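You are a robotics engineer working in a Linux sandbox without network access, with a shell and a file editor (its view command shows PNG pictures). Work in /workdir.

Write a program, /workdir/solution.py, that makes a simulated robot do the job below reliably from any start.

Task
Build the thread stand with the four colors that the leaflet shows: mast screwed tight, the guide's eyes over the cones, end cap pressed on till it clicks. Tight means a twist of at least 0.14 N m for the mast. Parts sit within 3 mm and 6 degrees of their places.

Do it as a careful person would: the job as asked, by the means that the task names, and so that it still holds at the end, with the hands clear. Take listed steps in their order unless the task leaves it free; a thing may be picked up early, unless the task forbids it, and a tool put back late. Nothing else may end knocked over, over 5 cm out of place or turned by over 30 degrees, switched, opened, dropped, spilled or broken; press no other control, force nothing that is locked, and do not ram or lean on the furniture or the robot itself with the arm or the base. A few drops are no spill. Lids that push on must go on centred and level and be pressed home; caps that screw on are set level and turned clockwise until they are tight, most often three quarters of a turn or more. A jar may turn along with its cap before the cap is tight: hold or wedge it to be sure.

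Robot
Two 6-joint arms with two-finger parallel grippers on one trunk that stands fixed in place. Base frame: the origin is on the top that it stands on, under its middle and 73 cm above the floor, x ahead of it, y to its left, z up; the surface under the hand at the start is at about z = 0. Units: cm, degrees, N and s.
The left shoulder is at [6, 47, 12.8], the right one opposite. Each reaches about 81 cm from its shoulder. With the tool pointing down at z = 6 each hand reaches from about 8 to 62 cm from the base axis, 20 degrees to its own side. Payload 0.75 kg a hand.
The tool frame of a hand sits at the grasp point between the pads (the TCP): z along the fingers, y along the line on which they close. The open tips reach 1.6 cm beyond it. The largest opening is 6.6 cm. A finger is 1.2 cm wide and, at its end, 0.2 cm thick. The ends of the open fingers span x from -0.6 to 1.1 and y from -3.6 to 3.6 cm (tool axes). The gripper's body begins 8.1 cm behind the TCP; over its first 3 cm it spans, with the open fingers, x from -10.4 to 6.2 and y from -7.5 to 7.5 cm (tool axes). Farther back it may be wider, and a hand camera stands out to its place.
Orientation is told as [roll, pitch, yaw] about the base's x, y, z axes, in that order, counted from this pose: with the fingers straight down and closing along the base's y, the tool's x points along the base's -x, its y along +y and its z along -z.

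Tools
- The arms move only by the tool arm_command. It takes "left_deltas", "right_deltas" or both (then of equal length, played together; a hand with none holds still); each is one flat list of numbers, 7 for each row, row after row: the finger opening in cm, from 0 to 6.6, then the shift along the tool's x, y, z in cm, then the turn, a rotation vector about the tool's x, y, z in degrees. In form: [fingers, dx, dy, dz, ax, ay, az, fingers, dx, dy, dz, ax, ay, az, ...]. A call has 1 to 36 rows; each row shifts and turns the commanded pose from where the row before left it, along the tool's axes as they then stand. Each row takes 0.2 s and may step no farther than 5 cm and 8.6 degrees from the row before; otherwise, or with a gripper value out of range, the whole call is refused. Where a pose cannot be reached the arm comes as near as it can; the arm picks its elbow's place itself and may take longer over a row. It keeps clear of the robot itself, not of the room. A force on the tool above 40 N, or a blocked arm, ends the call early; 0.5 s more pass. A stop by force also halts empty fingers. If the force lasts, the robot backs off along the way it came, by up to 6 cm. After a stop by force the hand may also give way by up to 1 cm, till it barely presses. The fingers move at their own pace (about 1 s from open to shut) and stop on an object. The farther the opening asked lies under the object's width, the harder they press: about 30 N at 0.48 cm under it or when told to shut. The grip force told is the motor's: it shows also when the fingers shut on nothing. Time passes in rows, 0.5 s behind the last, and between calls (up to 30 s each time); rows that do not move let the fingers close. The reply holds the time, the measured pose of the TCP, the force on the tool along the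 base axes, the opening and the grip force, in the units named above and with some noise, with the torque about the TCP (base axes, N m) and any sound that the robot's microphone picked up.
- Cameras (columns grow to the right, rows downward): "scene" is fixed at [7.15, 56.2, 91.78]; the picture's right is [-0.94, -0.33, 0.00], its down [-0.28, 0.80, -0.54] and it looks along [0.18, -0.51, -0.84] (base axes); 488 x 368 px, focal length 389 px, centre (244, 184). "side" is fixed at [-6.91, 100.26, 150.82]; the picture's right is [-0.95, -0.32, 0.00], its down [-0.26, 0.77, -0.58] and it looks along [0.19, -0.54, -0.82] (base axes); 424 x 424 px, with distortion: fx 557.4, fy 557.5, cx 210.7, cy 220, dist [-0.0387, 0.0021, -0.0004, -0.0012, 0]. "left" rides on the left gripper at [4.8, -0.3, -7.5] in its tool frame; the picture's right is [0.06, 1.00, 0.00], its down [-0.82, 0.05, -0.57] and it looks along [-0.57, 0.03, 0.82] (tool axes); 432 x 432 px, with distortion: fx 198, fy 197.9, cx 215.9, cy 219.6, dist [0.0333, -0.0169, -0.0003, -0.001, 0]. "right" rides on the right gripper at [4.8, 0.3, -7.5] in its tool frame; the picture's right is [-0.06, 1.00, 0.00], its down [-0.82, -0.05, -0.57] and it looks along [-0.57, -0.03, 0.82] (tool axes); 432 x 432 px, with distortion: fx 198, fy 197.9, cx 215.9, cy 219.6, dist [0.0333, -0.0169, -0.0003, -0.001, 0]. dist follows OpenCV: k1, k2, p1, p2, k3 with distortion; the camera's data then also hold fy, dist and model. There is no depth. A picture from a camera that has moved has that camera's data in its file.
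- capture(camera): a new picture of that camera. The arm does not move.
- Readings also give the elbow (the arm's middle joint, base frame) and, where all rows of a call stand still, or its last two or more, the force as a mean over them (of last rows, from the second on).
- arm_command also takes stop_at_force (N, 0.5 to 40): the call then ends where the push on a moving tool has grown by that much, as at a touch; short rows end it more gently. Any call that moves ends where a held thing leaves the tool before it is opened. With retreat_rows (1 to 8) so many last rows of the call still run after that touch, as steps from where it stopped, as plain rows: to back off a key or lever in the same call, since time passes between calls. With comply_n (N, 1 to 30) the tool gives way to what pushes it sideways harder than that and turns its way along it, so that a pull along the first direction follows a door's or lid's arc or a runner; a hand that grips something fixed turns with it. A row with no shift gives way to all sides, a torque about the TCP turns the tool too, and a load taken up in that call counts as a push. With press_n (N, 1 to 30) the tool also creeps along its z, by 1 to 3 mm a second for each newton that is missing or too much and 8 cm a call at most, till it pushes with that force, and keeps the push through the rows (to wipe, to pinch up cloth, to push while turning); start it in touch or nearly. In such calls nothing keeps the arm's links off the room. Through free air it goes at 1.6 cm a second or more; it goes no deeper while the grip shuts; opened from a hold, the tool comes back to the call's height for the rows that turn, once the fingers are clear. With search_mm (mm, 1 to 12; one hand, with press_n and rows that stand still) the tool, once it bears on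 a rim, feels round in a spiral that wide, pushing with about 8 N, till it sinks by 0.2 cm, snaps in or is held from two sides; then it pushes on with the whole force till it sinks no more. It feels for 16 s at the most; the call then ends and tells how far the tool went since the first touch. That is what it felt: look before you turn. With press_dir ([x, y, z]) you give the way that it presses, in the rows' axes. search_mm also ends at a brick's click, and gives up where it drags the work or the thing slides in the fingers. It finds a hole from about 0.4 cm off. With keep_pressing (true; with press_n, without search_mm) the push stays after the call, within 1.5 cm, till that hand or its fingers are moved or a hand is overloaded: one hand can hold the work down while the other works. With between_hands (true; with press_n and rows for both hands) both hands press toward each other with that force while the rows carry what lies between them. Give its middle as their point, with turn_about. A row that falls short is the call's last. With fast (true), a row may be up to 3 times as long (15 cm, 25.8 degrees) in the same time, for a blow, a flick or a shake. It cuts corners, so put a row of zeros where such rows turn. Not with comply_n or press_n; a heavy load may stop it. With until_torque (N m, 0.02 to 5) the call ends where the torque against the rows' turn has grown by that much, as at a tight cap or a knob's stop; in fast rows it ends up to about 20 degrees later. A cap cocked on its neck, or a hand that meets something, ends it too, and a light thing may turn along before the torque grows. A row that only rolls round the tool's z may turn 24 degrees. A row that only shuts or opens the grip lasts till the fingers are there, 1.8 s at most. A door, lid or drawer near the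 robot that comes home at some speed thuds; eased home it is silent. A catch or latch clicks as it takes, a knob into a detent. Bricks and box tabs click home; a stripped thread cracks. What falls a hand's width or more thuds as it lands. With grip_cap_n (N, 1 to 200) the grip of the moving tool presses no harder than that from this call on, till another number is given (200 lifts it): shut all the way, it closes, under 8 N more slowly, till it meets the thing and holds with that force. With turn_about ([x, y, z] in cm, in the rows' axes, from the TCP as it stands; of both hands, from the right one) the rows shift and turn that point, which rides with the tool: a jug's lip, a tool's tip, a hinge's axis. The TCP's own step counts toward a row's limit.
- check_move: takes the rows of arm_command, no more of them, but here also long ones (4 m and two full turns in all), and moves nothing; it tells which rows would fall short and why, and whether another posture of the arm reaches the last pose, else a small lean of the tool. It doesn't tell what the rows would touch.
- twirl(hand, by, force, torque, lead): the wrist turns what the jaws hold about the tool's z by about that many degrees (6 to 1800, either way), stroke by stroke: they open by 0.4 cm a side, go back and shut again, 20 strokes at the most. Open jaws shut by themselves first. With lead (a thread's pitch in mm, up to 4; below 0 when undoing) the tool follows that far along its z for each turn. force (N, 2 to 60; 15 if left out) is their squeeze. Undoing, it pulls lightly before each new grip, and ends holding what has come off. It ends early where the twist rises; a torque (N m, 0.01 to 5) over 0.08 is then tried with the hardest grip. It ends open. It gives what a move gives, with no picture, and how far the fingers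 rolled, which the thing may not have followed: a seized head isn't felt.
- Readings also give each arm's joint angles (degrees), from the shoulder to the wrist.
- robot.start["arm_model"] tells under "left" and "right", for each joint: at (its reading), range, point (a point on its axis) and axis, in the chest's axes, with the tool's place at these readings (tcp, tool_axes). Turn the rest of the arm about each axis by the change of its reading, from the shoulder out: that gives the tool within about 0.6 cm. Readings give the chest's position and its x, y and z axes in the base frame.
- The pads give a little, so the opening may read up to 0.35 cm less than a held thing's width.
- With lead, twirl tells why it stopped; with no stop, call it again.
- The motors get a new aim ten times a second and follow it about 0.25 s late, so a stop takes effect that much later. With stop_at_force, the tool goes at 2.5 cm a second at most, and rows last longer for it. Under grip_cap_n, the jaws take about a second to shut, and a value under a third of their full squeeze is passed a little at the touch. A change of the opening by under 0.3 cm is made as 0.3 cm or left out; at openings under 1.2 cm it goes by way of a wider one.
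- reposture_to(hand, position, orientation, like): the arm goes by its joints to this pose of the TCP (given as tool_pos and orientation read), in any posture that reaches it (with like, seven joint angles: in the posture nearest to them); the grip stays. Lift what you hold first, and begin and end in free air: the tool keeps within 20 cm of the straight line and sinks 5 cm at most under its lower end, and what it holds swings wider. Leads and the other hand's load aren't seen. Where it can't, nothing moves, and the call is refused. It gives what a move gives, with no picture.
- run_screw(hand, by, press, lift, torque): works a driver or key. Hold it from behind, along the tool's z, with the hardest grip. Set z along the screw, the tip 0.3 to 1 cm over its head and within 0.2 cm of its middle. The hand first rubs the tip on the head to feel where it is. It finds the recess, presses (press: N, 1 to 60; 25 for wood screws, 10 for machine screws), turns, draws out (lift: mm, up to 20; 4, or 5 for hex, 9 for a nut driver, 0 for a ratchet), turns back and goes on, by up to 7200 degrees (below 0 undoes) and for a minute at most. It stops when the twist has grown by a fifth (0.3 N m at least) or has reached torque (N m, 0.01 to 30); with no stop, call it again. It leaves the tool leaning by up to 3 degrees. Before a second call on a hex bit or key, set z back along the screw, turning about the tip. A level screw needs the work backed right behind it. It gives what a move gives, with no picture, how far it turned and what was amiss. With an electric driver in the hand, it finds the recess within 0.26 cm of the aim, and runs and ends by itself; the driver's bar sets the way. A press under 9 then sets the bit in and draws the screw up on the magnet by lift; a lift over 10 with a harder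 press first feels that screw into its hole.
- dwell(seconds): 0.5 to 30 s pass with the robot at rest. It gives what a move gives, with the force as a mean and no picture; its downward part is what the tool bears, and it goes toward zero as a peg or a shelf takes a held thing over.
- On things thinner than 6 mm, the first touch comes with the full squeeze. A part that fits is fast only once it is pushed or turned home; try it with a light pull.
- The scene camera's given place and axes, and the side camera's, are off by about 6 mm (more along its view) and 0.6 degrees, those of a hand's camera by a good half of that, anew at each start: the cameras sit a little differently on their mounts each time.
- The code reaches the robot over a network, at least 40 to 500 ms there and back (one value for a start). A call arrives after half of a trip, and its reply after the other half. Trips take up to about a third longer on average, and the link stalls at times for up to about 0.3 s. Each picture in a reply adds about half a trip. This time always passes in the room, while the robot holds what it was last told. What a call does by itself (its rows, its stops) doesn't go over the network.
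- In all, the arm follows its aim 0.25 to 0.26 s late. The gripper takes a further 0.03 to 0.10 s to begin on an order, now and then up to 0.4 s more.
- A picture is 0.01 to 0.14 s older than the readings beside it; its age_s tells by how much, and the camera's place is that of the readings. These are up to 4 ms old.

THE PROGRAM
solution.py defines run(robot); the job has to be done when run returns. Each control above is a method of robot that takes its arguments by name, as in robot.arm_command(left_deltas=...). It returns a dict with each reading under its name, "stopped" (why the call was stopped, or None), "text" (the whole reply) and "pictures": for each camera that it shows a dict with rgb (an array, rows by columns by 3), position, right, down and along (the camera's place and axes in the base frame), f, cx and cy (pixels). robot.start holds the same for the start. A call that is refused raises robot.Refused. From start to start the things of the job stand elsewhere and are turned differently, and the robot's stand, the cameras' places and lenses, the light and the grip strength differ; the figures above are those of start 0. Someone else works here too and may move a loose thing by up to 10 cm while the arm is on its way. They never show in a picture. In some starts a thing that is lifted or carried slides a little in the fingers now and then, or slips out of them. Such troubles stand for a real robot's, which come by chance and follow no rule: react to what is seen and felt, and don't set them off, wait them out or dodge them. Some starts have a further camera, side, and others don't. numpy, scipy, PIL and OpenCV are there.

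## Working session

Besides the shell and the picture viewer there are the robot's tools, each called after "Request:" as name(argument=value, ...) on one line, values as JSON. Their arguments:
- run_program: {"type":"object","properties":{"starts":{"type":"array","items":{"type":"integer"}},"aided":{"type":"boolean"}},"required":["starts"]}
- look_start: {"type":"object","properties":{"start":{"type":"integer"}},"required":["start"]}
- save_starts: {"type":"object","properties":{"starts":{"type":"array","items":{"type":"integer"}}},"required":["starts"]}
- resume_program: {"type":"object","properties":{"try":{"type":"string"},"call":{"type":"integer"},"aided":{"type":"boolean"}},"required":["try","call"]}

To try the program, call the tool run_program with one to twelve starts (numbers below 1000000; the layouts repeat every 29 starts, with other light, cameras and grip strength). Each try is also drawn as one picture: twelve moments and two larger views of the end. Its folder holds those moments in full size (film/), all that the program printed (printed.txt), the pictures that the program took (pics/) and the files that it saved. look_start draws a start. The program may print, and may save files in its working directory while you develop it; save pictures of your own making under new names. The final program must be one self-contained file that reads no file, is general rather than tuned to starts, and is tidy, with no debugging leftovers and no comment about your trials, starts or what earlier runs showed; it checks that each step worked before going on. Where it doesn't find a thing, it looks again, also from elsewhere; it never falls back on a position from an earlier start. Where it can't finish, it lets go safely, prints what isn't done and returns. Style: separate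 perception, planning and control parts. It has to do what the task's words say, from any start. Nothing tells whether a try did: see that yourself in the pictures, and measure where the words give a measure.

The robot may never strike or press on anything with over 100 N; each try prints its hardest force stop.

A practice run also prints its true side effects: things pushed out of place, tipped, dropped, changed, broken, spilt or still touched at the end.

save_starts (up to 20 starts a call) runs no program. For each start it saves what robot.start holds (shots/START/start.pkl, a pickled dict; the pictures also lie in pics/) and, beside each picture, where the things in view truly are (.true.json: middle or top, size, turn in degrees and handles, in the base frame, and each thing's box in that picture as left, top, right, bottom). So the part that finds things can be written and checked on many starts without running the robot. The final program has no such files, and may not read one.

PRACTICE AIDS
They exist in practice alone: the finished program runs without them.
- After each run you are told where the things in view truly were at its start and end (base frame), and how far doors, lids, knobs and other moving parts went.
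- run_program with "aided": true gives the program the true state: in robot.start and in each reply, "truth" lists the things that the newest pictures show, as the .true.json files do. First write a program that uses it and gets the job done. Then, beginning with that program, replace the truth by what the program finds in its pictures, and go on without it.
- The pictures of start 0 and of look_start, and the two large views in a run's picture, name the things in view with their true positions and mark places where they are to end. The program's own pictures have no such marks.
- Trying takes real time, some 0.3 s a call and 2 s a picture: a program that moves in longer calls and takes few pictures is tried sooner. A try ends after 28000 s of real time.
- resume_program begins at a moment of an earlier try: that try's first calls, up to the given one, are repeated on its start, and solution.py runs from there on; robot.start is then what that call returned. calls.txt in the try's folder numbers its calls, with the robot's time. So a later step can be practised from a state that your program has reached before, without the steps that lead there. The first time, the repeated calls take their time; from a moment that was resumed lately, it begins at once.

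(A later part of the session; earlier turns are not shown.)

```bash
cd /workdir && cat src/30_camera.py src/40_fit.py
```

```text
# ======================================================================================
# Perception: pictures and self-calibration
# ======================================================================================
BOARD_TOP = 0.9
BOARD_HALF = np.array([13.5, 45.0])
BOARD_COLOUR = np.array([76.0, 112.0, 93.0])
PAPER_WHITE = 205.0
BOARD_GRID = 5.08
BOARD_GRID_ORIGIN = np.array([2.16, 2.54])

# Balanced colour, how far its hue strays, and how much darker and lighter it gets (log scale).
MATERIALS = {
    "board": ((70, 104, 86), 0.07, 0.4, 0.2),
    "table": ((171, 163, 132), 0.04, 0.3, 0.2),
    "yellow": ((142, 109, 26), 0.25, 0.4, 0.3),
    "beige": ((134, 115, 82), 0.06, 0.3, 0.25),
    "red": ((111, 32, 26), 0.2, 0.4, 0.4),
    "blue": ((32, 44, 71), 0.12, 0.4, 0.3),
    "white": ((165, 163, 156), 0.05, 0.25, 0.4),
    "slate": ((60, 61, 63), 0.05, 0.25, 0.25),
    "black": ((28, 28, 27), 0.08, 0.8, 0.2),
}


def sample(image, uv):
    """Bilinear look-up of an image at an array of pixel positions."""
    flat = np.asarray(uv, np.float32).reshape(-1, 2)
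    count = len(flat)
    flat = np.vstack([flat, np.zeros((256 - count % 256, 2), np.float32)]).reshape(-1, 256, 2)
    values = cv2.remap(image, flat, None, cv2.INTER_LINEAR, borderMode=cv2.BORDER_REPLICATE)
    return values.reshape((-1,) + image.shape[2:])[:count].reshape(np.shape(uv)[:-1] + image.shape[2:])


def blur(image, sigma):
    return cv2.GaussianBlur(image, (0, 0), sigma)


def grow(mask, pixels):
    """A mask grown by so many pixels, or shrunk if the number is negative."""
    kernel = cv2.getStructuringElement(cv2.MORPH_ELLIPSE, (2 * abs(pixels) + 1,) * 2)
    return (cv2.dilate if pixels > 0 else cv2.erode)(mask.astype(np.uint8), kernel) > 0


def peak_offsets(score, offsets, curve=None):
    """For each row, where the score peaks (between samples) and how high."""
    curve = score if curve is None else curve
    k = np.clip(score.argmax(1), 1, score.shape[1] - 2)
    i = np.arange(len(k))
    a, b, c = curve[i, k - 1], curve[i, k], curve[i, k + 1]
    fine = np.clip(0.5 * (a - c) / np.minimum(a - 2 * b + c, -1e-9), -1, 1)
    return offsets[k] + fine * (offsets[1] - offsets[0]), score[i, k]


def material_odds(colour):
    """Likelihood of each material for balanced colours (an array that ends in r, g, b)."""
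    logs = np.log(np.asarray(colour, np.float32) + 10)
    redness, blueness = logs[..., 0] - logs[..., 1], logs[..., 2] - logs[..., 1]
    light = logs.mean(-1)
    odds = {}
    for name, (rgb, hue_spread, darker, lighter) in MATERIALS.items():
        r, g, b = (float(v) for v in np.log(np.array(rgb) + 10.0))
        off = light - (r + g + b) / 3
        cost = (((redness - (r - g)) ** 2 + (blueness - (b - g)) ** 2) / hue_spread ** 2
                + np.where(off < 0, off / darker, off / lighter) ** 2)
        odds[name] = (1 + cost / 5) ** -4 / (hue_spread * 10)
    total = sum(odds.values()) + 1e-4
    return {name: value / total for name, value in odds.items()}


class View:
    """One picture with its lens and its place. `pose` is the best estimate of the true place."""

    def __init__(self, picture, hand, q, tool, opening):
        self.pixels, self.gains = np.asarray(picture["rgb"], np.uint8), np.ones(3)
        u, _, vt = np.linalg.svd(np.array([picture["right"], picture["down"], picture["along"]], float).T)
        self.read = self.pose = Pose(picture["position"], u @ vt)
        self.focal = np.array([picture["f"], picture.get("fy", picture["f"])], float)
        self.centre = np.array([picture["cx"], picture["cy"]], float) - 0.5
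        self.dist = np.array(picture.get("dist", np.zeros(5)), float)
        self.size = np.array(self.pixels.shape[1::-1])
        self.hand, self.q, self.opening = hand, q, opening
        self.read_tool = self.tool = tool
        self.carried, self.cache = [], {}

    @property
    def rgb(self):
        return self.pixels.astype(np.float32)

    @property
    def colour(self):
        """The picture without its exposure and colour cast."""
        return self.pixels * self.gains.astype(np.float32)

    def _distort(self, xy):
        k1, k2, p1, p2, k3 = self.dist
        x, y = xy[..., 0], xy[..., 1]
        r2 = np.minimum(x * x + y * y, 2.8)
        k = 1 + r2 * (k1 + r2 * (k2 + r2 * k3))
        return np.stack([x * k + 2 * p1 * x * y + p2 * (r2 + 2 * x * x),
                         y * k + p1 * (r2 + 2 * y * y) + 2 * p2 * x * y], -1)

    def project(self, points):
        """Pixel positions of points; those behind the camera land far outside the picture."""
        local = self.pose.local(points)
        depth = local[..., 2:]
        uv = self._distort(local[..., :2] / np.maximum(depth, 0.5)) * self.focal + self.centre
        return np.where(depth > 0.5, np.clip(uv, -2000, 2000), -2000.0)

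    def lens_rays(self, uv):
        seen = (np.asarray(uv, float) - self.centre) / self.focal
        xy = seen
        for _ in range(4):
            xy = xy + seen - self._distort(xy)
        return np.concatenate([xy, np.ones_like(xy[..., :1])], -1)

    def rays(self, uv):
        return self.lens_rays(uv) @ self.pose.R.T

    def on_level(self, uv, z):
        rays = self.rays(uv)
        return self.pose.p + rays * ((z - self.pose.p[2]) / np.minimum(rays[..., 2:], -1e-3))

    def inside(self, uv, margin=1.0):
        return ((uv >= margin) & (uv <= self.size - 1 - margin)).all(-1)

    def green(self):
        if "green" not in self.cache:
            r, g, b = np.moveaxis(blur(self.rgb, 0.8) + 2, -1, 0)
            self.cache["green"] = grow(grow((g > 1.15 * r) & (g > 1.05 * b) & (g > 18), -1), 1)
        return self.cache["green"]

    def balance(self, gains):
        """Takes out exposure and colour cast by the board's green, or else with the gains given."""
        bare = grow(self.green(), -2)
        if bare.sum() > 1500:
            pixels = self.rgb[bare]
            lit = pixels[pixels[:, 1] >= np.percentile(pixels[:, 1], 40)]
            gains = BOARD_COLOUR / np.median(lit, axis=0)
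        self.gains = gains
        return gains

    def tone(self):
        """The picture on a scale in which equal steps are about equally telling."""
        if "tone" not in self.cache:
            level = self.colour.mean(2, keepdims=True)
            self.cache["tone"] = (0.5 * self.colour + 1.5 * (self.colour - level)) / 60.0
        return self.cache["tone"]

    def light(self):
        """For each pixel, how likely it shows a lit face and not a hole."""
        if "light" not in self.cache:
            self.cache["light"] = np.clip((self.colour[..., 0] - 60) / 70, 0, 1)
        return self.cache["light"]

    def share(self, *materials):
        """For each pixel, how likely it shows one of these materials."""
        if "materials" not in self.cache:
            odds = material_odds(blur(self.colour, 0.7))
            self.cache["materials"] = {name: (255 * value).astype(np.uint8) for name, value in odds.items()}
        if self.cache.get("asked") != materials:
            self.cache["asked"] = materials
            self.cache["share"] = sum(self.cache["materials"][name] / np.float32(255) for name in materials)
        return self.cache["share"]


def board_rim_points(view):
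    """Pixels where the green board meets the bare table, with their outward normals."""
    green = view.green()
    if green.sum() < 200:
        return np.zeros((0, 2)), np.zeros((0, 2))
    r, g, b = np.moveaxis(blur(view.colour, 0.8) + 2, -1, 0)
    tan = (r > 0.9 * g) & (r < 1.2 * g) & (b < 0.89 * g) & (b > 0.6 * g)
    table = (tan | (view.rgb.max(2) > 248)) & (g > 1.1 * np.median(g[green]))
    soft = blur(green.astype(np.float32), 2.0)
    v, u = (index[::3] for index in np.nonzero(green & ~grow(green, -1)))
    uv = np.stack([u, v], 1).astype(float)
    normal = -unit(np.stack([cv2.Sobel(soft, cv2.CV_32F, 1, 0)[v, u], cv2.Sobel(soft, cv2.CV_32F, 0, 1)[v, u]], 1))

    def across(image, offsets):
        return sample(image.astype(np.float32), uv[:, None] + normal[:, None] * np.array(offsets)[:, None])

    keep = ((across(table, [4, 6, 8, 11]).mean(1) > 0.7) & (across(green, [-2, -4]).mean(1) > 0.7)
            & (across(green, range(5, 30, 2)).max(1) < 0.3) & view.inside(uv, 5))
    offsets = np.arange(-3, 3.01, 0.5)
    profile = across(blur(view.rgb[..., 0], 0.7), offsets)
    shift, _ = peak_offsets(profile[:, 2:] - profile[:, :-2], offsets[1:-1])
    return (uv + normal * shift[:, None])[keep], normal[keep]


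def board_grid_points(view, board, reach):
    """Pixels on the board's printed grid near where it is expected: (pixels, axis, coordinate)."""
    pieces = []
    for axis in (0, 1):
        lines = BOARD_GRID_ORIGIN[axis] + BOARD_GRID * np.arange(-10, 10)
        along = np.arange(1.75 - BOARD_HALF[1 - axis], BOARD_HALF[1 - axis] - 1.2, 2.5)
        for line in lines[np.abs(lines) < BOARD_HALF[axis] - 0.8]:
            pieces += [(line, s, 0, 0) if axis == 0 else (s, line, 0, 1) for s in along]
    pieces = np.array(pieces)
    middle = board(pieces[:, :3])
    near = view.inside(view.project(middle), 8) & (np.linalg.norm(middle - view.pose.p, axis=1) < 44)
    pieces, middle = pieces[near], middle[near]
    axis = pieces[:, 3].astype(int)
    if len(pieces) == 0:
        return np.zeros((0, 2)), axis, np.zeros(0)
    line = view.project(middle[:, None] + board.R.T[1 - axis][:, None] * np.linspace(-1.2, 1.2, 17)[:, None])
    normal = unit(line[:, -1] - line[:, 0]) @ np.array([[0.0, 1.0], [-1.0, 0.0]])
    offsets = np.arange(-reach - 3, reach + 3.01, 0.5)
    uv = line[:, None] + normal[:, None, None] * offsets[:, None, None]
    light = ndimage.gaussian_filter1d(sample(np.log(view.rgb.sum(2) + 12), uv).mean(2), 1.0, axis=1)
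    bare = (sample(grow(view.green(), -1).astype(np.float32), uv) * view.inside(uv)).min(2)
    mid = light[:, 5:-5]
    ridge = mid - (light[:, 2:-8] + light[:, 8:-2]) / 2
    score = np.minimum(1.5 * ridge, 2 * np.minimum(mid - light[:, :-10], mid - light[:, 10:]))
    score *= ndimage.minimum_filter1d(bare, 11, axis=1)[:, 5:-5] > 0.5
    shift, strength = peak_offsets(score, offsets[5:-5], ridge)
    keep = (strength > 0.012) & (np.abs(shift) < reach)
    return ((line[:, 8] + normal * shift[:, None])[keep], axis[keep], pieces[np.arange(len(axis)), axis][keep])


class Calibration:
    """Estimates each arm's joint offsets, sag and camera mount, and the board's place, from the
    board's rim and grid in the hand cameras' pictures."""
    ARM_MEAN = np.r_[np.zeros(12), 0.05, -0.35, -0.4, np.zeros(3)]
    ARM_SPREAD = np.r_[1.0, 0.8, 0.8, 2.5, 2.0, 3.5, [0.35] * 3, 0.35, 0.35, 0.5, 0.06, 0.15, 0.25, [0.08] * 3]
    PICTURE_SPREAD = np.r_[[0.05] * 3, [0.03] * 3]
    SIZE = len(ARM_MEAN)

    def __init__(self, chains):
        self.chains = chains
        self.slot = {hand: slice(i * self.SIZE, (i + 1) * self.SIZE) for i, hand in enumerate(chains)}
        self.x = np.r_[self.ARM_MEAN, self.ARM_MEAN, np.zeros(3)]
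        self.mean = self.x.copy()
        self.info = np.diag(np.r_[self.ARM_SPREAD, self.ARM_SPREAD, 10.0, 10.0, 10.0] ** -2.0)

    @property
    def board(self):
        return flat_pose(self.x[-3], self.x[-2], BOARD_TOP, self.x[-1])

    def _terms(self, hand, q):
        """The joints' true angles less their readings at this posture, and what they depend on."""
        tool, axes, points = self.chains[hand].forward(q)
        masses = [((points[1] + points[2]) / 2, 0.08), ((points[2] + points[4]) / 2, 0.07), (tool([-1, 0, -11]), 0.08)]
        load = np.zeros((6, 3))
        for k, j in enumerate((1, 2, 4)):
            load[j, k] = sum(m * cross(at - points[j], -UP) @ axes[j] for at, m in masses[k:])
        x = self.x[self.slot[hand]]
        return x[:6] + load @ x[12:15], tool, axes, points, load

    def offsets(self, hand, q):
        return self._terms(hand, q)[0]

    def shift(self, hand):
        return self.x[self.slot[hand]][15:18]

    def _predict(self, view):
        """Sets the view's place from the model; returns how its place on the board varies with x."""
        offsets, tool, axes, points, load = self._terms(view.hand, view.q)
        error = Chain.screws(axes, points, offsets)[0].shifted(self.shift(view.hand))
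        x = self.x[self.slot[view.hand]]
        view.pose = error @ view.read.turned(tool.R @ x[6:9]).shifted(tool.R @ x[9:12])
        view.tool = error @ view.read_tool
        joints = Chain.jacobian(axes, points, view.read.p)
        basis = np.zeros((6, len(self.x)))
        basis[:, self.slot[view.hand]] = np.hstack([joints, np.kron(np.eye(2), tool.R), joints @ load, np.eye(6)[:, 3:]])
        basis[3, -3] = basis[4, -2] = -1.0
        basis[:, -1:] = -Chain.jacobian(UP[None], self.board.p[None], view.pose.p)
        return basis

    def _lines(self, view, uv, axis, value):
        """Misfit in pixels of points that should lie on lines of the board, and its derivatives."""
        board = self.board
        rays = view.rays(uv)
        arm = rays * ((BOARD_TOP - view.pose.p[2]) / np.minimum(rays[:, 2:], -1e-3))
        normal = board.R.T[axis]
        slope = normal - UP * (np.sum(normal * rays, 1) / np.minimum(rays[:, 2], -1e-3))[:, None]
        pixel = np.linalg.norm((slope @ view.pose.R)[:, :2], axis=1) * (arm @ view.pose.axis) / view.focal[0]
        misfit = np.sum((view.pose.p + arm - board.p) * normal, 1) - value
        return misfit / pixel, np.hstack([np.radians(cross(arm, slope)), slope]) / pixel[:, None]

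    def _evidence(self, view, scale, grid_reach):
        """Normal equations for the view's place from the rim and the grid. Things on the board make
        false rims inside it only, so while the fit is rough, what lies outside counts for more."""
        if "rim" not in view.cache:
            view.cache["rim"] = board_rim_points(view)
        uv, normal = view.cache["rim"]
        at = self.board.local(view.on_level(uv, BOARD_TOP))
        out = self.board.local(view.on_level(uv + normal, BOARD_TOP)) - at
        axis = (np.abs(out[:, 1]) > np.abs(out[:, 0])).astype(int)
        i = np.arange(len(uv))
        value = np.sign(out[i, axis]) * (BOARD_HALF[axis] - 0.04)
        keep = (np.abs(at[i, axis] - value) < 7) & (np.linalg.norm(self.board(at) - view.pose.p, axis=1) < 60)
        sets = [(uv[keep], axis[keep], value[keep], 0.9, 3.0 if scale > 2 else 1.0)]
        if grid_reach:
            view.cache["grid"] = board_grid_points(view, self.board, grid_reach)
        if "grid" in view.cache:
            sets.append(view.cache["grid"] + (0.3, 1.0))
        H, g, misfits = np.zeros((6, 6)), np.zeros(6), []
        for uv, axis, value, noise, outside in sets:
            misfit, slope = self._lines(view, uv, axis, value)
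            reach = scale * np.where(misfit * value > 0, outside, 1.0)
            weight = 1 / (1 + (misfit / reach) ** 2) ** 2 / max(noise, scale) ** 2
            H += slope.T @ (slope * weight[:, None])
            g += slope.T @ (misfit * weight)
            misfits.append(np.abs(misfit))
        view.misfit = np.concatenate(misfits)
        return H, g

    def _step(self, views, scale, grid_reach=0):
        """One Gauss-Newton step; returns the information that the views and the prior hold."""
        info, pull = self.info.copy(), self.info @ (self.x - self.mean)
        for view in views:
            basis = self._predict(view)
            H, g = self._evidence(view, scale, grid_reach)
            soften = np.linalg.inv(np.eye(6) + H * self.PICTURE_SPREAD ** 2)
            info += basis.T @ soften @ H @ basis
            pull += basis.T @ soften @ g
        self.x = self.x - np.linalg.solve(info, pull)
        return info

    def _polish(self, view):
        self._predict(view)
        H, g = self._evidence(view, 0.6, 0)
        step = -np.linalg.solve(H + np.diag(self.PICTURE_SPREAD ** -2.0), g)
        nudge = view.pose.turned(step[:3]).shifted(step[3:]) @ view.pose.inverse()
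        view.pose, view.tool = nudge @ view.pose, nudge @ view.tool

    def seed_board(self, views):
        """Places the board roughly, from the green that the views show."""
        points = []
        for view in views:
            self._predict(view)
            v, u = np.nonzero(grow(view.green(), -3)[::4, ::4])
            found = view.on_level(np.stack([u, v], 1) * 4.0, BOARD_TOP)
            points.append(found[np.linalg.norm(found - view.pose.p, axis=1) < 55, :2])
        cells = np.unique(np.round(np.vstack(points)), axis=0)
        if len(cells) < 300:
            raise Trouble("the work board is not in sight")
        along = np.linalg.svd(cells - cells.mean(0), full_matrices=False)[2][0]
        frame = flat_pose(0, 0, 0, heading(along * np.sign(along[1])) - 90)
        low, high = np.percentile(cells @ frame.R[:2, :2], [1, 99], axis=0)
        self.x[-3:] = self.mean[-3:] = np.r_[frame.R[:2, :2] @ (low + high) / 2, frame.yaw]

    def solve(self, views):
        """Calibrates from scratch on a set of views; returns the share of their points that fit."""
        self.__init__(self.chains)
        self.seed_board(views)
        for view in views:
            view.cache.pop("grid", None)
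        for scale, reach in ((40, 0), (20, 0), (10, 0), (5, 0), (3, 0), (1.5, 0), (2, 4), (1, 0), (0.7, 2), (0.6, 0)):
            info = self._step(views, scale, reach)
        self.info, self.mean = info, self.x.copy()
        for view in views:
            self._polish(view)
        return min(np.mean(np.concatenate([view.misfit for view in views if view.hand == hand]) < 1.2)
                   for hand in self.chains)

    def add(self, view):
        """Places one more view and learns from it. A board that has slid is found again."""
        self._predict(view)
        self._evidence(view, 1.0, 0)
        if len(view.misfit) > 25 and np.percentile(view.misfit, 30) > 1.5:
            spread = np.linalg.inv(self.info)
            spread[-3:, -3:] += np.eye(3) * 4.0
            self.info = np.linalg.inv(spread)
            for scale in (12, 6, 3):
                self._step([view], scale)
        for scale, reach in ((1.5, 3), (0.8, 0), (0.6, 0)):
            info = self._step([view], scale, reach)
        self.info, self.mean = info, self.x.copy()
        self._polish(view)
# ======================================================================================
# Perception: fitting shapes to pictures
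# ======================================================================================
QUARTER_TURN = np.array([[0.0, -1.0], [1.0, 0.0]])


def hulls_of(view, pieces):
    """Outlines of convex pieces in the undistorted picture: (corners, their points in space)."""
    found = []
    for points in pieces:
        local = view.pose.local(points)
        ahead = local[:, 2] > 0.7
        if ahead.sum() >= 3:
            xy = local[ahead, :2] / local[ahead, 2:] * view.focal[0]
            order = cv2.convexHull(xy.astype(np.float32), returnPoints=False)[:, 0]
            if len(order) >= 3:
                found.append((xy[order], points[ahead][order]))
    return found


def covered(xy, corners, margin):
    """Which points lie in a convex outline grown by a margin (pixels)."""
    hit = ((xy > corners.min(0) - margin - 1) & (xy < corners.max(0) + margin + 1)).all(1)
    if hit.any():
        out = unit(np.roll(corners, -1, 0) - corners) @ QUARTER_TURN
        hit[hit] = (xy[hit] @ out.T - np.sum(corners * out, 1)).max(1) < margin
    return hit


def finger_hulls(view):
    if "fingers" not in view.cache:
        view.cache["fingers"] = hulls_of(view, [view.tool(p) for p in finger_shape(round(view.opening, 1)).pieces])
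    return view.cache["fingers"]


def blockers(view, others, target=None):
    """Outlines of the fingers, their load and those other parts that may stand in front of a point."""
    limit = np.inf if target is None else np.linalg.norm(target - view.pose.p)
    pieces = [part.pose(piece) for part in [*others, *view.carried] for piece in part.shape.solids
              if part.shape not in (BASE, PEG_BLOCK, LEAFLET)]
    return finger_hulls(view) + hulls_of(view, [p for p in pieces if np.linalg.norm(p.mean(0) - view.pose.p) < limit])


def hidden(view, points, hulls, margin=3.0):
    """Which points lie outside the picture or behind one of these outlines."""
    local = view.pose.local(points)
    xy = local[:, :2] / np.maximum(local[:, 2:], 0.5) * view.focal[0]
    out = ~view.inside(view.project(points), 4)
    for corners, _ in hulls:
        out |= covered(xy, corners, margin)
    return out


def contour(view, pieces, in_front, masks=(), spacing=2.5, margin=3.0):
    """Points along the joint outline of convex pieces, with their outward normals in the picture.
    What lies behind the outlines `in_front`, or within those of the `masks`, is left out."""
    hulls = hulls_of(view, pieces)
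    points, normals = [np.zeros((0, 3))], [np.zeros((0, 2))]
    for hull in hulls:
        corners, space = (np.vstack([loop, loop[:1]]) for loop in hull)
        length = np.r_[0, np.cumsum(np.minimum(np.linalg.norm(np.diff(corners, axis=0), axis=1), 400))]
        count = int(np.clip(length[-1] / spacing, 16, 240))
        at = np.interp((np.arange(count) + 0.5) * length[-1] / count, length, np.arange(len(length)))
        edge = np.minimum(at.astype(int), len(corners) - 2)
        along = space[edge + 1] - space[edge]
        found = space[edge] + along * (at - edge)[:, None]
        normal = unit(view.project(found + 0.01 * unit(along)) - view.project(found)) @ QUARTER_TURN
        keep = ~hidden(view, found, in_front, margin) & (length[-1] > 20)
        local = view.pose.local(found)
        xy = local[:, :2] / local[:, 2:] * view.focal[0]
        for other, _ in hulls:
            keep &= ~covered(xy + normal, other, 0.0)
        for other, _ in masks:
            keep &= ~covered(xy, other, 1.0)
        points.append(found[keep])
        normals.append(normal[keep])
    return np.vstack(points), np.vstack(normals)


def find_edges(view, uv, normal, inside, reach):
    """Along each normal, the colour step that leaves the region `inside`, if one is given: (offset, quality)."""
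    offsets = np.arange(-reach - 3, reach + 3.01, 0.5)
    tangent = normal @ QUARTER_TURN
    lines = uv[:, None, None] + normal[:, None, None] * offsets[:, None, None] + tangent[:, None, None] * np.array([[-1.0], [0.0], [1.0]])
    colour = ndimage.gaussian_filter1d(sample(view.tone(), lines).mean(2), 1.2, axis=1)
    step = np.linalg.norm(colour[:, 7:-3] - colour[:, 3:-7], axis=2)
    score = np.sqrt(step) * 0.5
    if inside is not None:
        member = sample(inside, lines).mean(2)
        score *= np.maximum(member[:, :-10] + member[:, 1:-9] - member[:, 10:] - member[:, 9:-1], 0)
    score *= (step >= np.roll(step, 1, 1)) & (step >= np.roll(step, -1, 1))
    score *= 1 / (1 + (offsets[5:-5] / (1.5 * reach)) ** 2)
    shift, strength = peak_offsets(score, offsets[5:-5], step)
    return shift, np.clip(strength / 0.25, 0, 1) ** 2 * view.inside(uv + normal * shift[:, None], 3)


def outlines(view, shape, pose, in_front):
    """The edges that a shape should show: (points, normals, the region that they bound or None)."""
    def faces_camera(rim, facing):
        return (pose.R @ facing) @ unit(view.pose.p - pose(rim.mean(0))) > 0.3

    masks = hulls_of(view, [pose(piece) for piece in shape.plain])
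    found = [contour(view, [pose(piece) for piece in shape.pieces], in_front, masks) + (view.share(*shape.materials),)]
    for rim, facing in shape.holes:
        if faces_camera(rim, facing):
            points, normals = contour(view, [pose(rim)], in_front)
            found.append((points, -normals, view.light()))
    for rim, facing in shape.rims:
        if faces_camera(rim, facing):
            over = [pose(piece) for piece in shape.pieces + shape.plain if (piece @ facing).min() > rim[0] @ facing - 0.01]
            found.append(contour(view, [pose(rim)], in_front + hulls_of(view, over), (), 1.0, 1.0) + (None,))
    return [edges for edges in found if len(edges[0]) >= 6]


class Fit:
    """A fitted pose with the share of the outline that bears it out, how many points that is,
    and a grade that also counts how closely they do."""

    def __init__(self, pose, share=0.0, count=0, grade=0.0):
        self.pose, self.share, self.count, self.grade = pose, share, count, grade

    def holds(self, share=0.55, count=25):
        return self.share >= share and self.count >= count


def best_fit(fits):
    return max(fits, key=lambda fit: fit.grade)


def fit_pose(views, shape, prior, spread, others=(), reaches=(6, 3, 2), start=None):
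    """Moves a shape until its outline lies on the edges in the pictures. `spread` is how far it
    may stray from the prior pose: turn (degrees) and shift (cm) along the base's axes."""
    pose, weights = start or prior, np.array(spread, float) ** -2.0
    target = None if shape is BASE else pose(shape.pieces[0].mean(0))
    in_front = [blockers(view, others, target) for view in views]
    for reach in reaches:
        slopes, misfits, qualities = [], [], []
        for view, hulls in zip(views, in_front):
            for points, normal, inside in outlines(view, shape, pose, hulls):
                uv = view.project(points)
                offset, quality = find_edges(view, uv, normal, inside, reach)
                push = np.stack([np.sum((view.project(points + 0.01 * e) - uv) * normal, 1) for e in np.eye(3)], 1) / 0.01
                slopes.append(np.hstack([np.radians(cross(points - pose.p, push)), push]))
                misfits.append(offset)
                qualities.append(quality)
        if not slopes:
            return Fit(pose)
        slope, misfit, quality = np.vstack(slopes), np.concatenate(misfits), np.concatenate(qualities)
        strayed, step = np.r_[rotvec(pose.R @ prior.R.T), pose.p - prior.p], np.zeros(6)
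        for scale in reach * np.array([1.0, 0.6, 0.4, 0.3, 0.25]):
            weight = quality / (1 + ((misfit - slope @ step) / scale) ** 2) ** 2 / max(scale, 1.0) ** 2
            step = np.linalg.solve(slope.T @ (slope * weight[:, None]) + np.diag(weights),
                                   slope.T @ (misfit * weight) - weights * strayed)
        pose = pose.turned(step[:3]).shifted(step[3:])
    left = np.where(quality > 0.3, np.abs(misfit - slope @ step), np.inf)
    return Fit(pose, np.mean(left < 1.0), int(np.sum(left < 1.0)), np.mean(1 / (1 + (left / 0.7) ** 2)))
```

```bash
cd /workdir && cat src/50_find.py src/55_room.py
```

```text
# ======================================================================================
# Perception: finding things
# ======================================================================================
def ground_height(board, points):
    """Height of the board or the table under each point."""
    return BOARD_TOP * (np.abs(board.local(points)[..., :2]) < BOARD_HALF + 0.3).all(-1)


def clear_pixels(view, others=()):
    """Which pixels show neither the fingers nor one of these parts."""
    mask = np.ones(view.size[::-1], np.uint8)
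    for corners, _ in blockers(view, others):
        sides = np.linspace(corners, np.roll(corners, -1, 0), 8, axis=1).reshape(-1, 2) / view.focal[0]
        outline = view.project(view.pose(np.c_[sides, np.ones(len(sides))]))
        cv2.fillPoly(mask, [np.round(outline).astype(np.int32)], 0)
    return grow(mask, -4)


class MaterialMap:
    """For a grid of places at any height: how well the pictures agree that a material is there."""
    STEP = 0.7

    def __init__(self, views, low, high, others=()):
        self.views, self.clear = views, [clear_pixels(view, others) for view in views]
        self.grid = np.stack(np.meshgrid(*(np.arange(a, b, self.STEP) for a, b in zip(low, high)), indexing="ij"), -1)
        self.pixels, self.maps = {}, {}

    def _sights(self, z):
        if z not in self.pixels:
            points = np.dstack([self.grid, np.full(self.grid.shape[:2], z)]).reshape(-1, 3)
            self.pixels[z] = []
            for view, clear in zip(self.views, self.clear):
                uv = view.project(points)
                u, v = np.clip(np.round(uv), 0, view.size - 1).astype(np.int16).T
                far = np.linalg.norm(points - view.pose.p, axis=-1)
                weight = view.inside(uv) * clear[v, u] * np.clip(1.6 - far / 45, 0, 1)
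                seen = weight > 0
                self.pixels[z].append((seen, v[seen], u[seen], weight[seen].astype(np.float32)))
        return self.pixels[z]

    def level(self, materials, z):
        key = (materials, round(z / self.STEP) * self.STEP)
        if key not in self.maps:
            votes, voters = np.zeros((2, self.grid[..., 0].size), np.float32)
            for view, (seen, v, u, weight) in zip(self.views, self._sights(key[1])):
                votes[seen] += view.share(*materials)[v, u] * weight
                voters[seen] += weight
            self.maps[key] = (votes / (voters + 0.15)).reshape(self.grid.shape[:2])
        return self.maps[key]

    def match(self, materials, points):
        """For each place of the grid, the mean agreement at these points when shifted there."""
        total = np.zeros(self.grid.shape[:2], np.float32)
        for x, y, z in points:
            shift = np.array([[1, 0, -y / self.STEP], [0, 1, -x / self.STEP]])
            total += cv2.warpAffine(self.level(materials, z), shift, total.shape[::-1], flags=cv2.INTER_NEAREST)
        return total / len(points)


def rest_poses(shape):
    """The ways in which a shape can lie on level ground, with its middle over the origin."""
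    for tilt in shape.rests:
        for yaw in [0] if shape.spins and tilt % 180 == 0 else range(0, 360, 20 if shape.spins else 6):
            turn = rot(UP * yaw) @ rot([0, tilt, 0])
            yield Pose(-np.r_[(turn @ shape.middle)[:2], (shape.corners @ turn[2]).min()], turn)


def guesses(chart, shape, floor):
    """The places of a shape, the likeliest first, each with its likeliest pose for each way to rest."""
    skin = shape.skin[::len(shape.skin) // 70 + 1]
    poses, scores = list(rest_poses(shape)), []
    for pose in poses:
        points = pose(skin)
        around = np.vstack([points + 1.6 * way for way in np.vstack([ring(1.0, 0.0, count=6), UP])])
        around = around[shape.distances(pose.local(around), coloured=True) > 1.1]
        around = around[::len(around) // 40 + 1]
        score = np.zeros(floor.shape)
        for z in np.unique(floor[np.isfinite(floor)]):
            agreement = chart.match(shape.materials, points + UP * z) - 0.6 * chart.match(shape.materials, around + UP * z)
            score[floor == z] = agreement[floor == z]
        scores.append(score)
    scores = np.array(scores)
    kinds = np.array([(round(pose.tilt), heading(pose.R[:, 1])) for pose in poses])
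    while scores.max() > 0.1:
        place = np.unravel_index(scores.argmax(), scores.shape)[1:]
        near = np.linalg.norm(chart.grid - chart.grid[place], axis=-1) < 3.5
        local, options = scores[:, near], []
        while local.max() > 0.55 * scores.max():
            k, i = np.unravel_index(local.argmax(), local.shape)
            options.append(poses[k].shifted(np.r_[chart.grid[near][i], floor[near][i]]))
            local[(kinds[:, 0] == kinds[k, 0]) & (np.abs(wrap(kinds[:, 1] - kinds[k, 1])) < 70)] = -1
        scores[:, near] = -1
        yield options


def lies_level(shape, pose, board):
    """Whether a thing rests wholly on the board or wholly on the table, in one of its usual ways."""
    corners = pose(shape.corners)
    foot = corners[corners[:, 2] < corners[:, 2].min() + 0.7]
    ground = ground_height(board, np.vstack([foot + way for way in ring(0.4, 0.0, count=4)]))
    return (np.ptp(ground) == 0 and abs(corners[:, 2].min() - ground[0]) < 0.2
            and min(abs(pose.tilt - rest) for rest in shape.rests) < 3)


def rest_spread(shape, pose, board):
    """How far a resting thing may be from a guessed pose. On level ground it can't tilt or sink."""
    if not lies_level(shape, pose, board):
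        tilt = 3 if shape is BASE else 12
        return tilt, tilt, 10, 1.0, 1.0, 0.5
    if 45 < pose.tilt < 135:
        return 0.3, 0.3, 15, 1.0, 1.0, 0.05
    return 0.05, 0.05, 0.05 if shape.spins else 5, 1.0, 1.0, 0.03


def fit_resting(views, shape, guessed, room):
    """The best fit of a loose thing from some guessed poses. On the board's rim it may be tipped outward."""
    fits = []
    for pose in guessed:
        at = room.board.local(pose(shape.middle))[:2]
        outward = room.board.R[:, :2] @ (np.sign(at) * (np.abs(at) > BOARD_HALF - 2.5))
        tipped = shape.spins and outward.any() and not lies_level(shape, pose, room.board)
        for angle in (0, 15, 30) if tipped else (0,):
            start = pose.turned(cross(UP, unit(outward)) * angle, pose(shape.middle))
            fits.append(fit_pose(views, shape, start, rest_spread(shape, start, room.board), room.parts, (8, 5, 3, 2)))
            fits[-1].grade += 0.02 * (pose.tilt < 45)
    return best_fit(fits)


def nearest_views(views, point, count):
    """The views that show a point best."""
    point = np.asarray(point, float)
    seeing = [view for view in views if not hidden(view, point[None], finger_hulls(view), 0.0)[0]]
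    return sorted(seeing, key=lambda view: np.linalg.norm(view.pose.p - point))[:count]


def free_floor(chart, room, shape):
    """For each place of a map, the height at which a thing could lie there; infinite where none can."""
    places = np.dstack([chart.grid, np.zeros(chart.grid.shape[:2])]).reshape(-1, 3)
    floor = ground_height(room.board, places)
    places[:, 2] = floor + 1.0
    if shape is LEAFLET:
        floor[room.board.local(places)[:, 0] < BOARD_HALF[0]] = np.inf
    for foot in room.feet:
        floor[np.linalg.norm((places - foot)[:, :2], axis=1) < 13] = np.inf
    for part in room.parts:
        floor[part.shape.distances(part.pose.local(places)) < (2.0 if part.shape is LEAFLET else 0.7)] = np.inf
    return floor.reshape(chart.grid.shape[:2])


def find_parts(chart, room, shape, count):
    """Fits of up to `count` things of a shape that the room doesn't hold yet, the best first."""
    def is_new(pose):
        return all(flat_distance(pose(shape.middle), fit.pose(shape.middle)) > 3.5 for fit in fits)

    fits = []
    places = (options for options in guesses(chart, shape, free_floor(chart, room, shape)) if is_new(options[0]))
    for options in itertools.islice(places, count + 8):
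        fit = fit_resting(nearest_views(chart.views, options[0](shape.skin.mean(0)), 7), shape, options, room)
        if fit.holds(0.62) and is_new(fit.pose):
            fits.append(fit)
        if sum(fit.share > 0.8 for fit in fits) >= count:
            break
    return sorted(fits, key=lambda fit: -fit.grade)[:count]


def read_colours(views, leaflet, others):
    """The cone colour that the leaflet shows for each pin, or None if the views leave a doubt."""
    patch = np.array(list(itertools.product((-0.15, 0.15), (-0.4, 0.0, 0.4))))
    known = np.log(np.array([MATERIALS[colour][0] for colour in THREAD_COLOURS]) + 10.0)
    costs = []
    for cones, papers in zip(LEAFLET_CONES, LEAFLET_PAPER):
        seen = []
        for cone, paper, view in ((c, p, view) for c, p in zip(cones, papers) for view in views):
            points = leaflet(on_leaflet(np.array([cone, paper])[:, None] + patch))
            uv = view.project(points)
            size = np.linalg.norm(uv[0, 3] - uv[0, 0]) / 0.3
            if size > 2.5 and not hidden(view, points.reshape(-1, 3), blockers(view, others), 6.0).any():
                ink, white = sample(view.colour, uv).mean(1)
                seen.append((size, np.log(ink / white * PAPER_WHITE + 10)))
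        if len(seen) < 2:
            return None
        off = np.median([colour for _, colour in sorted(seen, key=lambda s: -s[0])[:5]], axis=0) - known
        light = off.mean(1, keepdims=True)
        costs.append(np.sum(((off - light) / 0.08) ** 2, 1) + (light[:, 0] / 0.3) ** 2)
    orders = sorted((sum(cost[k] for cost, k in zip(costs, order)), order)
                    for order in itertools.permutations(range(len(THREAD_COLOURS)), len(PINS)))
    return [THREAD_COLOURS[k] for k in orders[0][1]] if orders[1][0] > orders[0][0] + 10 else None
# ======================================================================================
# Perception: keeping track of the room
# ======================================================================================
INVENTORY = {LEAFLET: 1, BASE: 1, PEG_BLOCK: 1, MAST: 1,
             **{CONES[colour]: 1 for colour in ("red", "beige", "blue", "black", "white")},
             HOLDER: 4, GUIDE: 1, CAP: 1}
WIDE_SEARCH = (12, 8, 5, 3, 2)


def fit_load(view, load):
    """Finds a held part in the hand's picture; it may have slid or pivoted between the pads."""
    prior, pads = view.tool @ load.pose, view.tool([0, 0, 0.5])
    spread = (3, 3, 0.01, 1, 1, 0.3) if load.shape is MAST else (3, 3, 3, 0.3, 0.3, 0.3)
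    starts = [prior] + [prior.turned(turn, pads) for turn in ring(1.0, 0.0, count=4) if load.shape is MAST]
    fit = best_fit(fit_pose([view], load.shape, prior, spread, start=start) for start in starts)
    if not fit.holds(0.75):
        pivots = np.arange(-12, 13, 2 if load.shape is MAST else 6)
        starts = [prior.turned(view.tool.R[:, 1] * pivot, pads).shifted(-UP * sink) for pivot in pivots for sink in (0, 0.5)]
        wide = best_fit(fit_pose([view], load.shape, start, spread, reaches=(8, 5, 3, 2)) for start in starts)
        fit = wide if wide.grade > fit.grade + 0.08 else fit
    if fit.holds(0.45):
        load.pose = view.tool.inverse() @ fit.pose
    view.carried = [Part(load.shape, view.tool @ load.pose)]
    return fit


class Room:
    """The board and the parts that lie about or are fitted to the base."""

    def __init__(self, calibration):
        self.calibration, self.parts = calibration, []
        self.feet = [chain.shoulder for chain in calibration.chains.values()]

    @property
    def board(self):
        return self.calibration.board

    def all(self, shape):
        return [part for part in self.parts if part.shape is shape]

    def one(self, shape):
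        for part in self.all(shape):
            return part
        raise Trouble(f"the {shape.name} is not in sight")

    def others(self, part):
        return [other for other in self.parts if other is not part]

    def place(self, part, pose):
        part.pose = pose
        base = self.one(BASE)
        if part.seat:
            part.seat = base.pose.inverse() @ pose
        for other in self.parts:
            if other.seat:
                other.pose = base.pose @ other.seat

    def refit(self, part, views):
        """Follows a part in new views, first taking it that it rests as it did; tells whether it is there."""
        def attempt(spread, reaches):
            return fit_pose(views, part.shape, part.pose, spread, self.others(part), reaches)

        level = lies_level(part.shape, part.pose, self.board)
        tilt, height = (0.05, 0.03) if level else (0.2, 0.1) if part.shape is BASE else (1.0, 0.2)
        yaw = 0.05 if part.shape.spins and part.pose.tilt < 3 else 5
        fit = attempt((tilt, tilt, yaw, 1, 1, height), (6, 3, 2))
        if not fit.holds(0.8):
            tilt = 3 if part.shape in (BASE, MAST) else 6
            wide = attempt((tilt, tilt, 2 * yaw, 1.5, 1.5, 0.5), WIDE_SEARCH)
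            fit = wide if wide.grade > fit.grade + 0.1 else fit
        if fit.holds():
            self.place(part, fit.pose)
        return fit.holds()

    def check(self, view):
        """Raises Trouble if a loose part that should show in a view is gone."""
        for part in self.parts:
            if part.seat or part.doubted or part.shape in (LEAFLET, MAST) or np.linalg.norm(part.middle - view.pose.p) > 32:
                continue
            points = part.pose(part.shape.skin)
            seen = ~hidden(view, points, blockers(view, self.others(part), part.middle))
            if seen.mean() > 0.6 and sample(view.share(*part.shape.materials), view.project(points[seen])).mean() < 0.12:
                part.doubted = True
                raise Trouble(f"a {part.shape.name} is no longer where it was")

    def _confirm(self, part, views):
        near = [view for view in nearest_views(views, part.middle, 7) if np.linalg.norm(view.pose.p - part.middle) < 50]
        return part.seat or part.shape is LEAFLET or len(near) < 2 or self.refit(part, near)

    def _find(self, chart, shape, count):
        if shape is not MAST:
            return find_parts(chart, self, shape, count)
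        pegs = [block.pose.raised(PEG_BLOCK_TOP) for block in self.all(PEG_BLOCK)]
        fits = [fit_pose(nearest_views(chart.views, peg(UP * COLLAR[0]), 7), MAST, peg, (2, 2, 0.01, 0.1, 0.1, 0.05))
                for peg in pegs]
        return [fit for fit in fits if fit.holds()]

    def take_stock(self, views, held=()):
        """Keeps the parts that the views bear out and searches them for the rest."""
        self.parts = [part for part in self.parts if self._confirm(part, views)]
        fitted = [part for part in self.parts if part.seat]
        middle = self.board.p[1]
        chart = MaterialMap(views, (8, middle - 62), (72, middle + 62))
        for shape, count in INVENTORY.items():
            missing = count - len(self.all(shape)) - held.count(shape)
            if missing > 0 and shape is BASE:
                self.parts = [part for part in self.parts if part not in fitted]
                self.parts += [Part(BASE, fit.pose) for fit in self._find(chart, BASE, 1)] + fitted
                self.place(self.one(BASE), self.one(BASE).pose)
            elif missing > 0:
                self.parts += [Part(shape, fit.pose) for fit in self._find(chart, shape, missing)]
```

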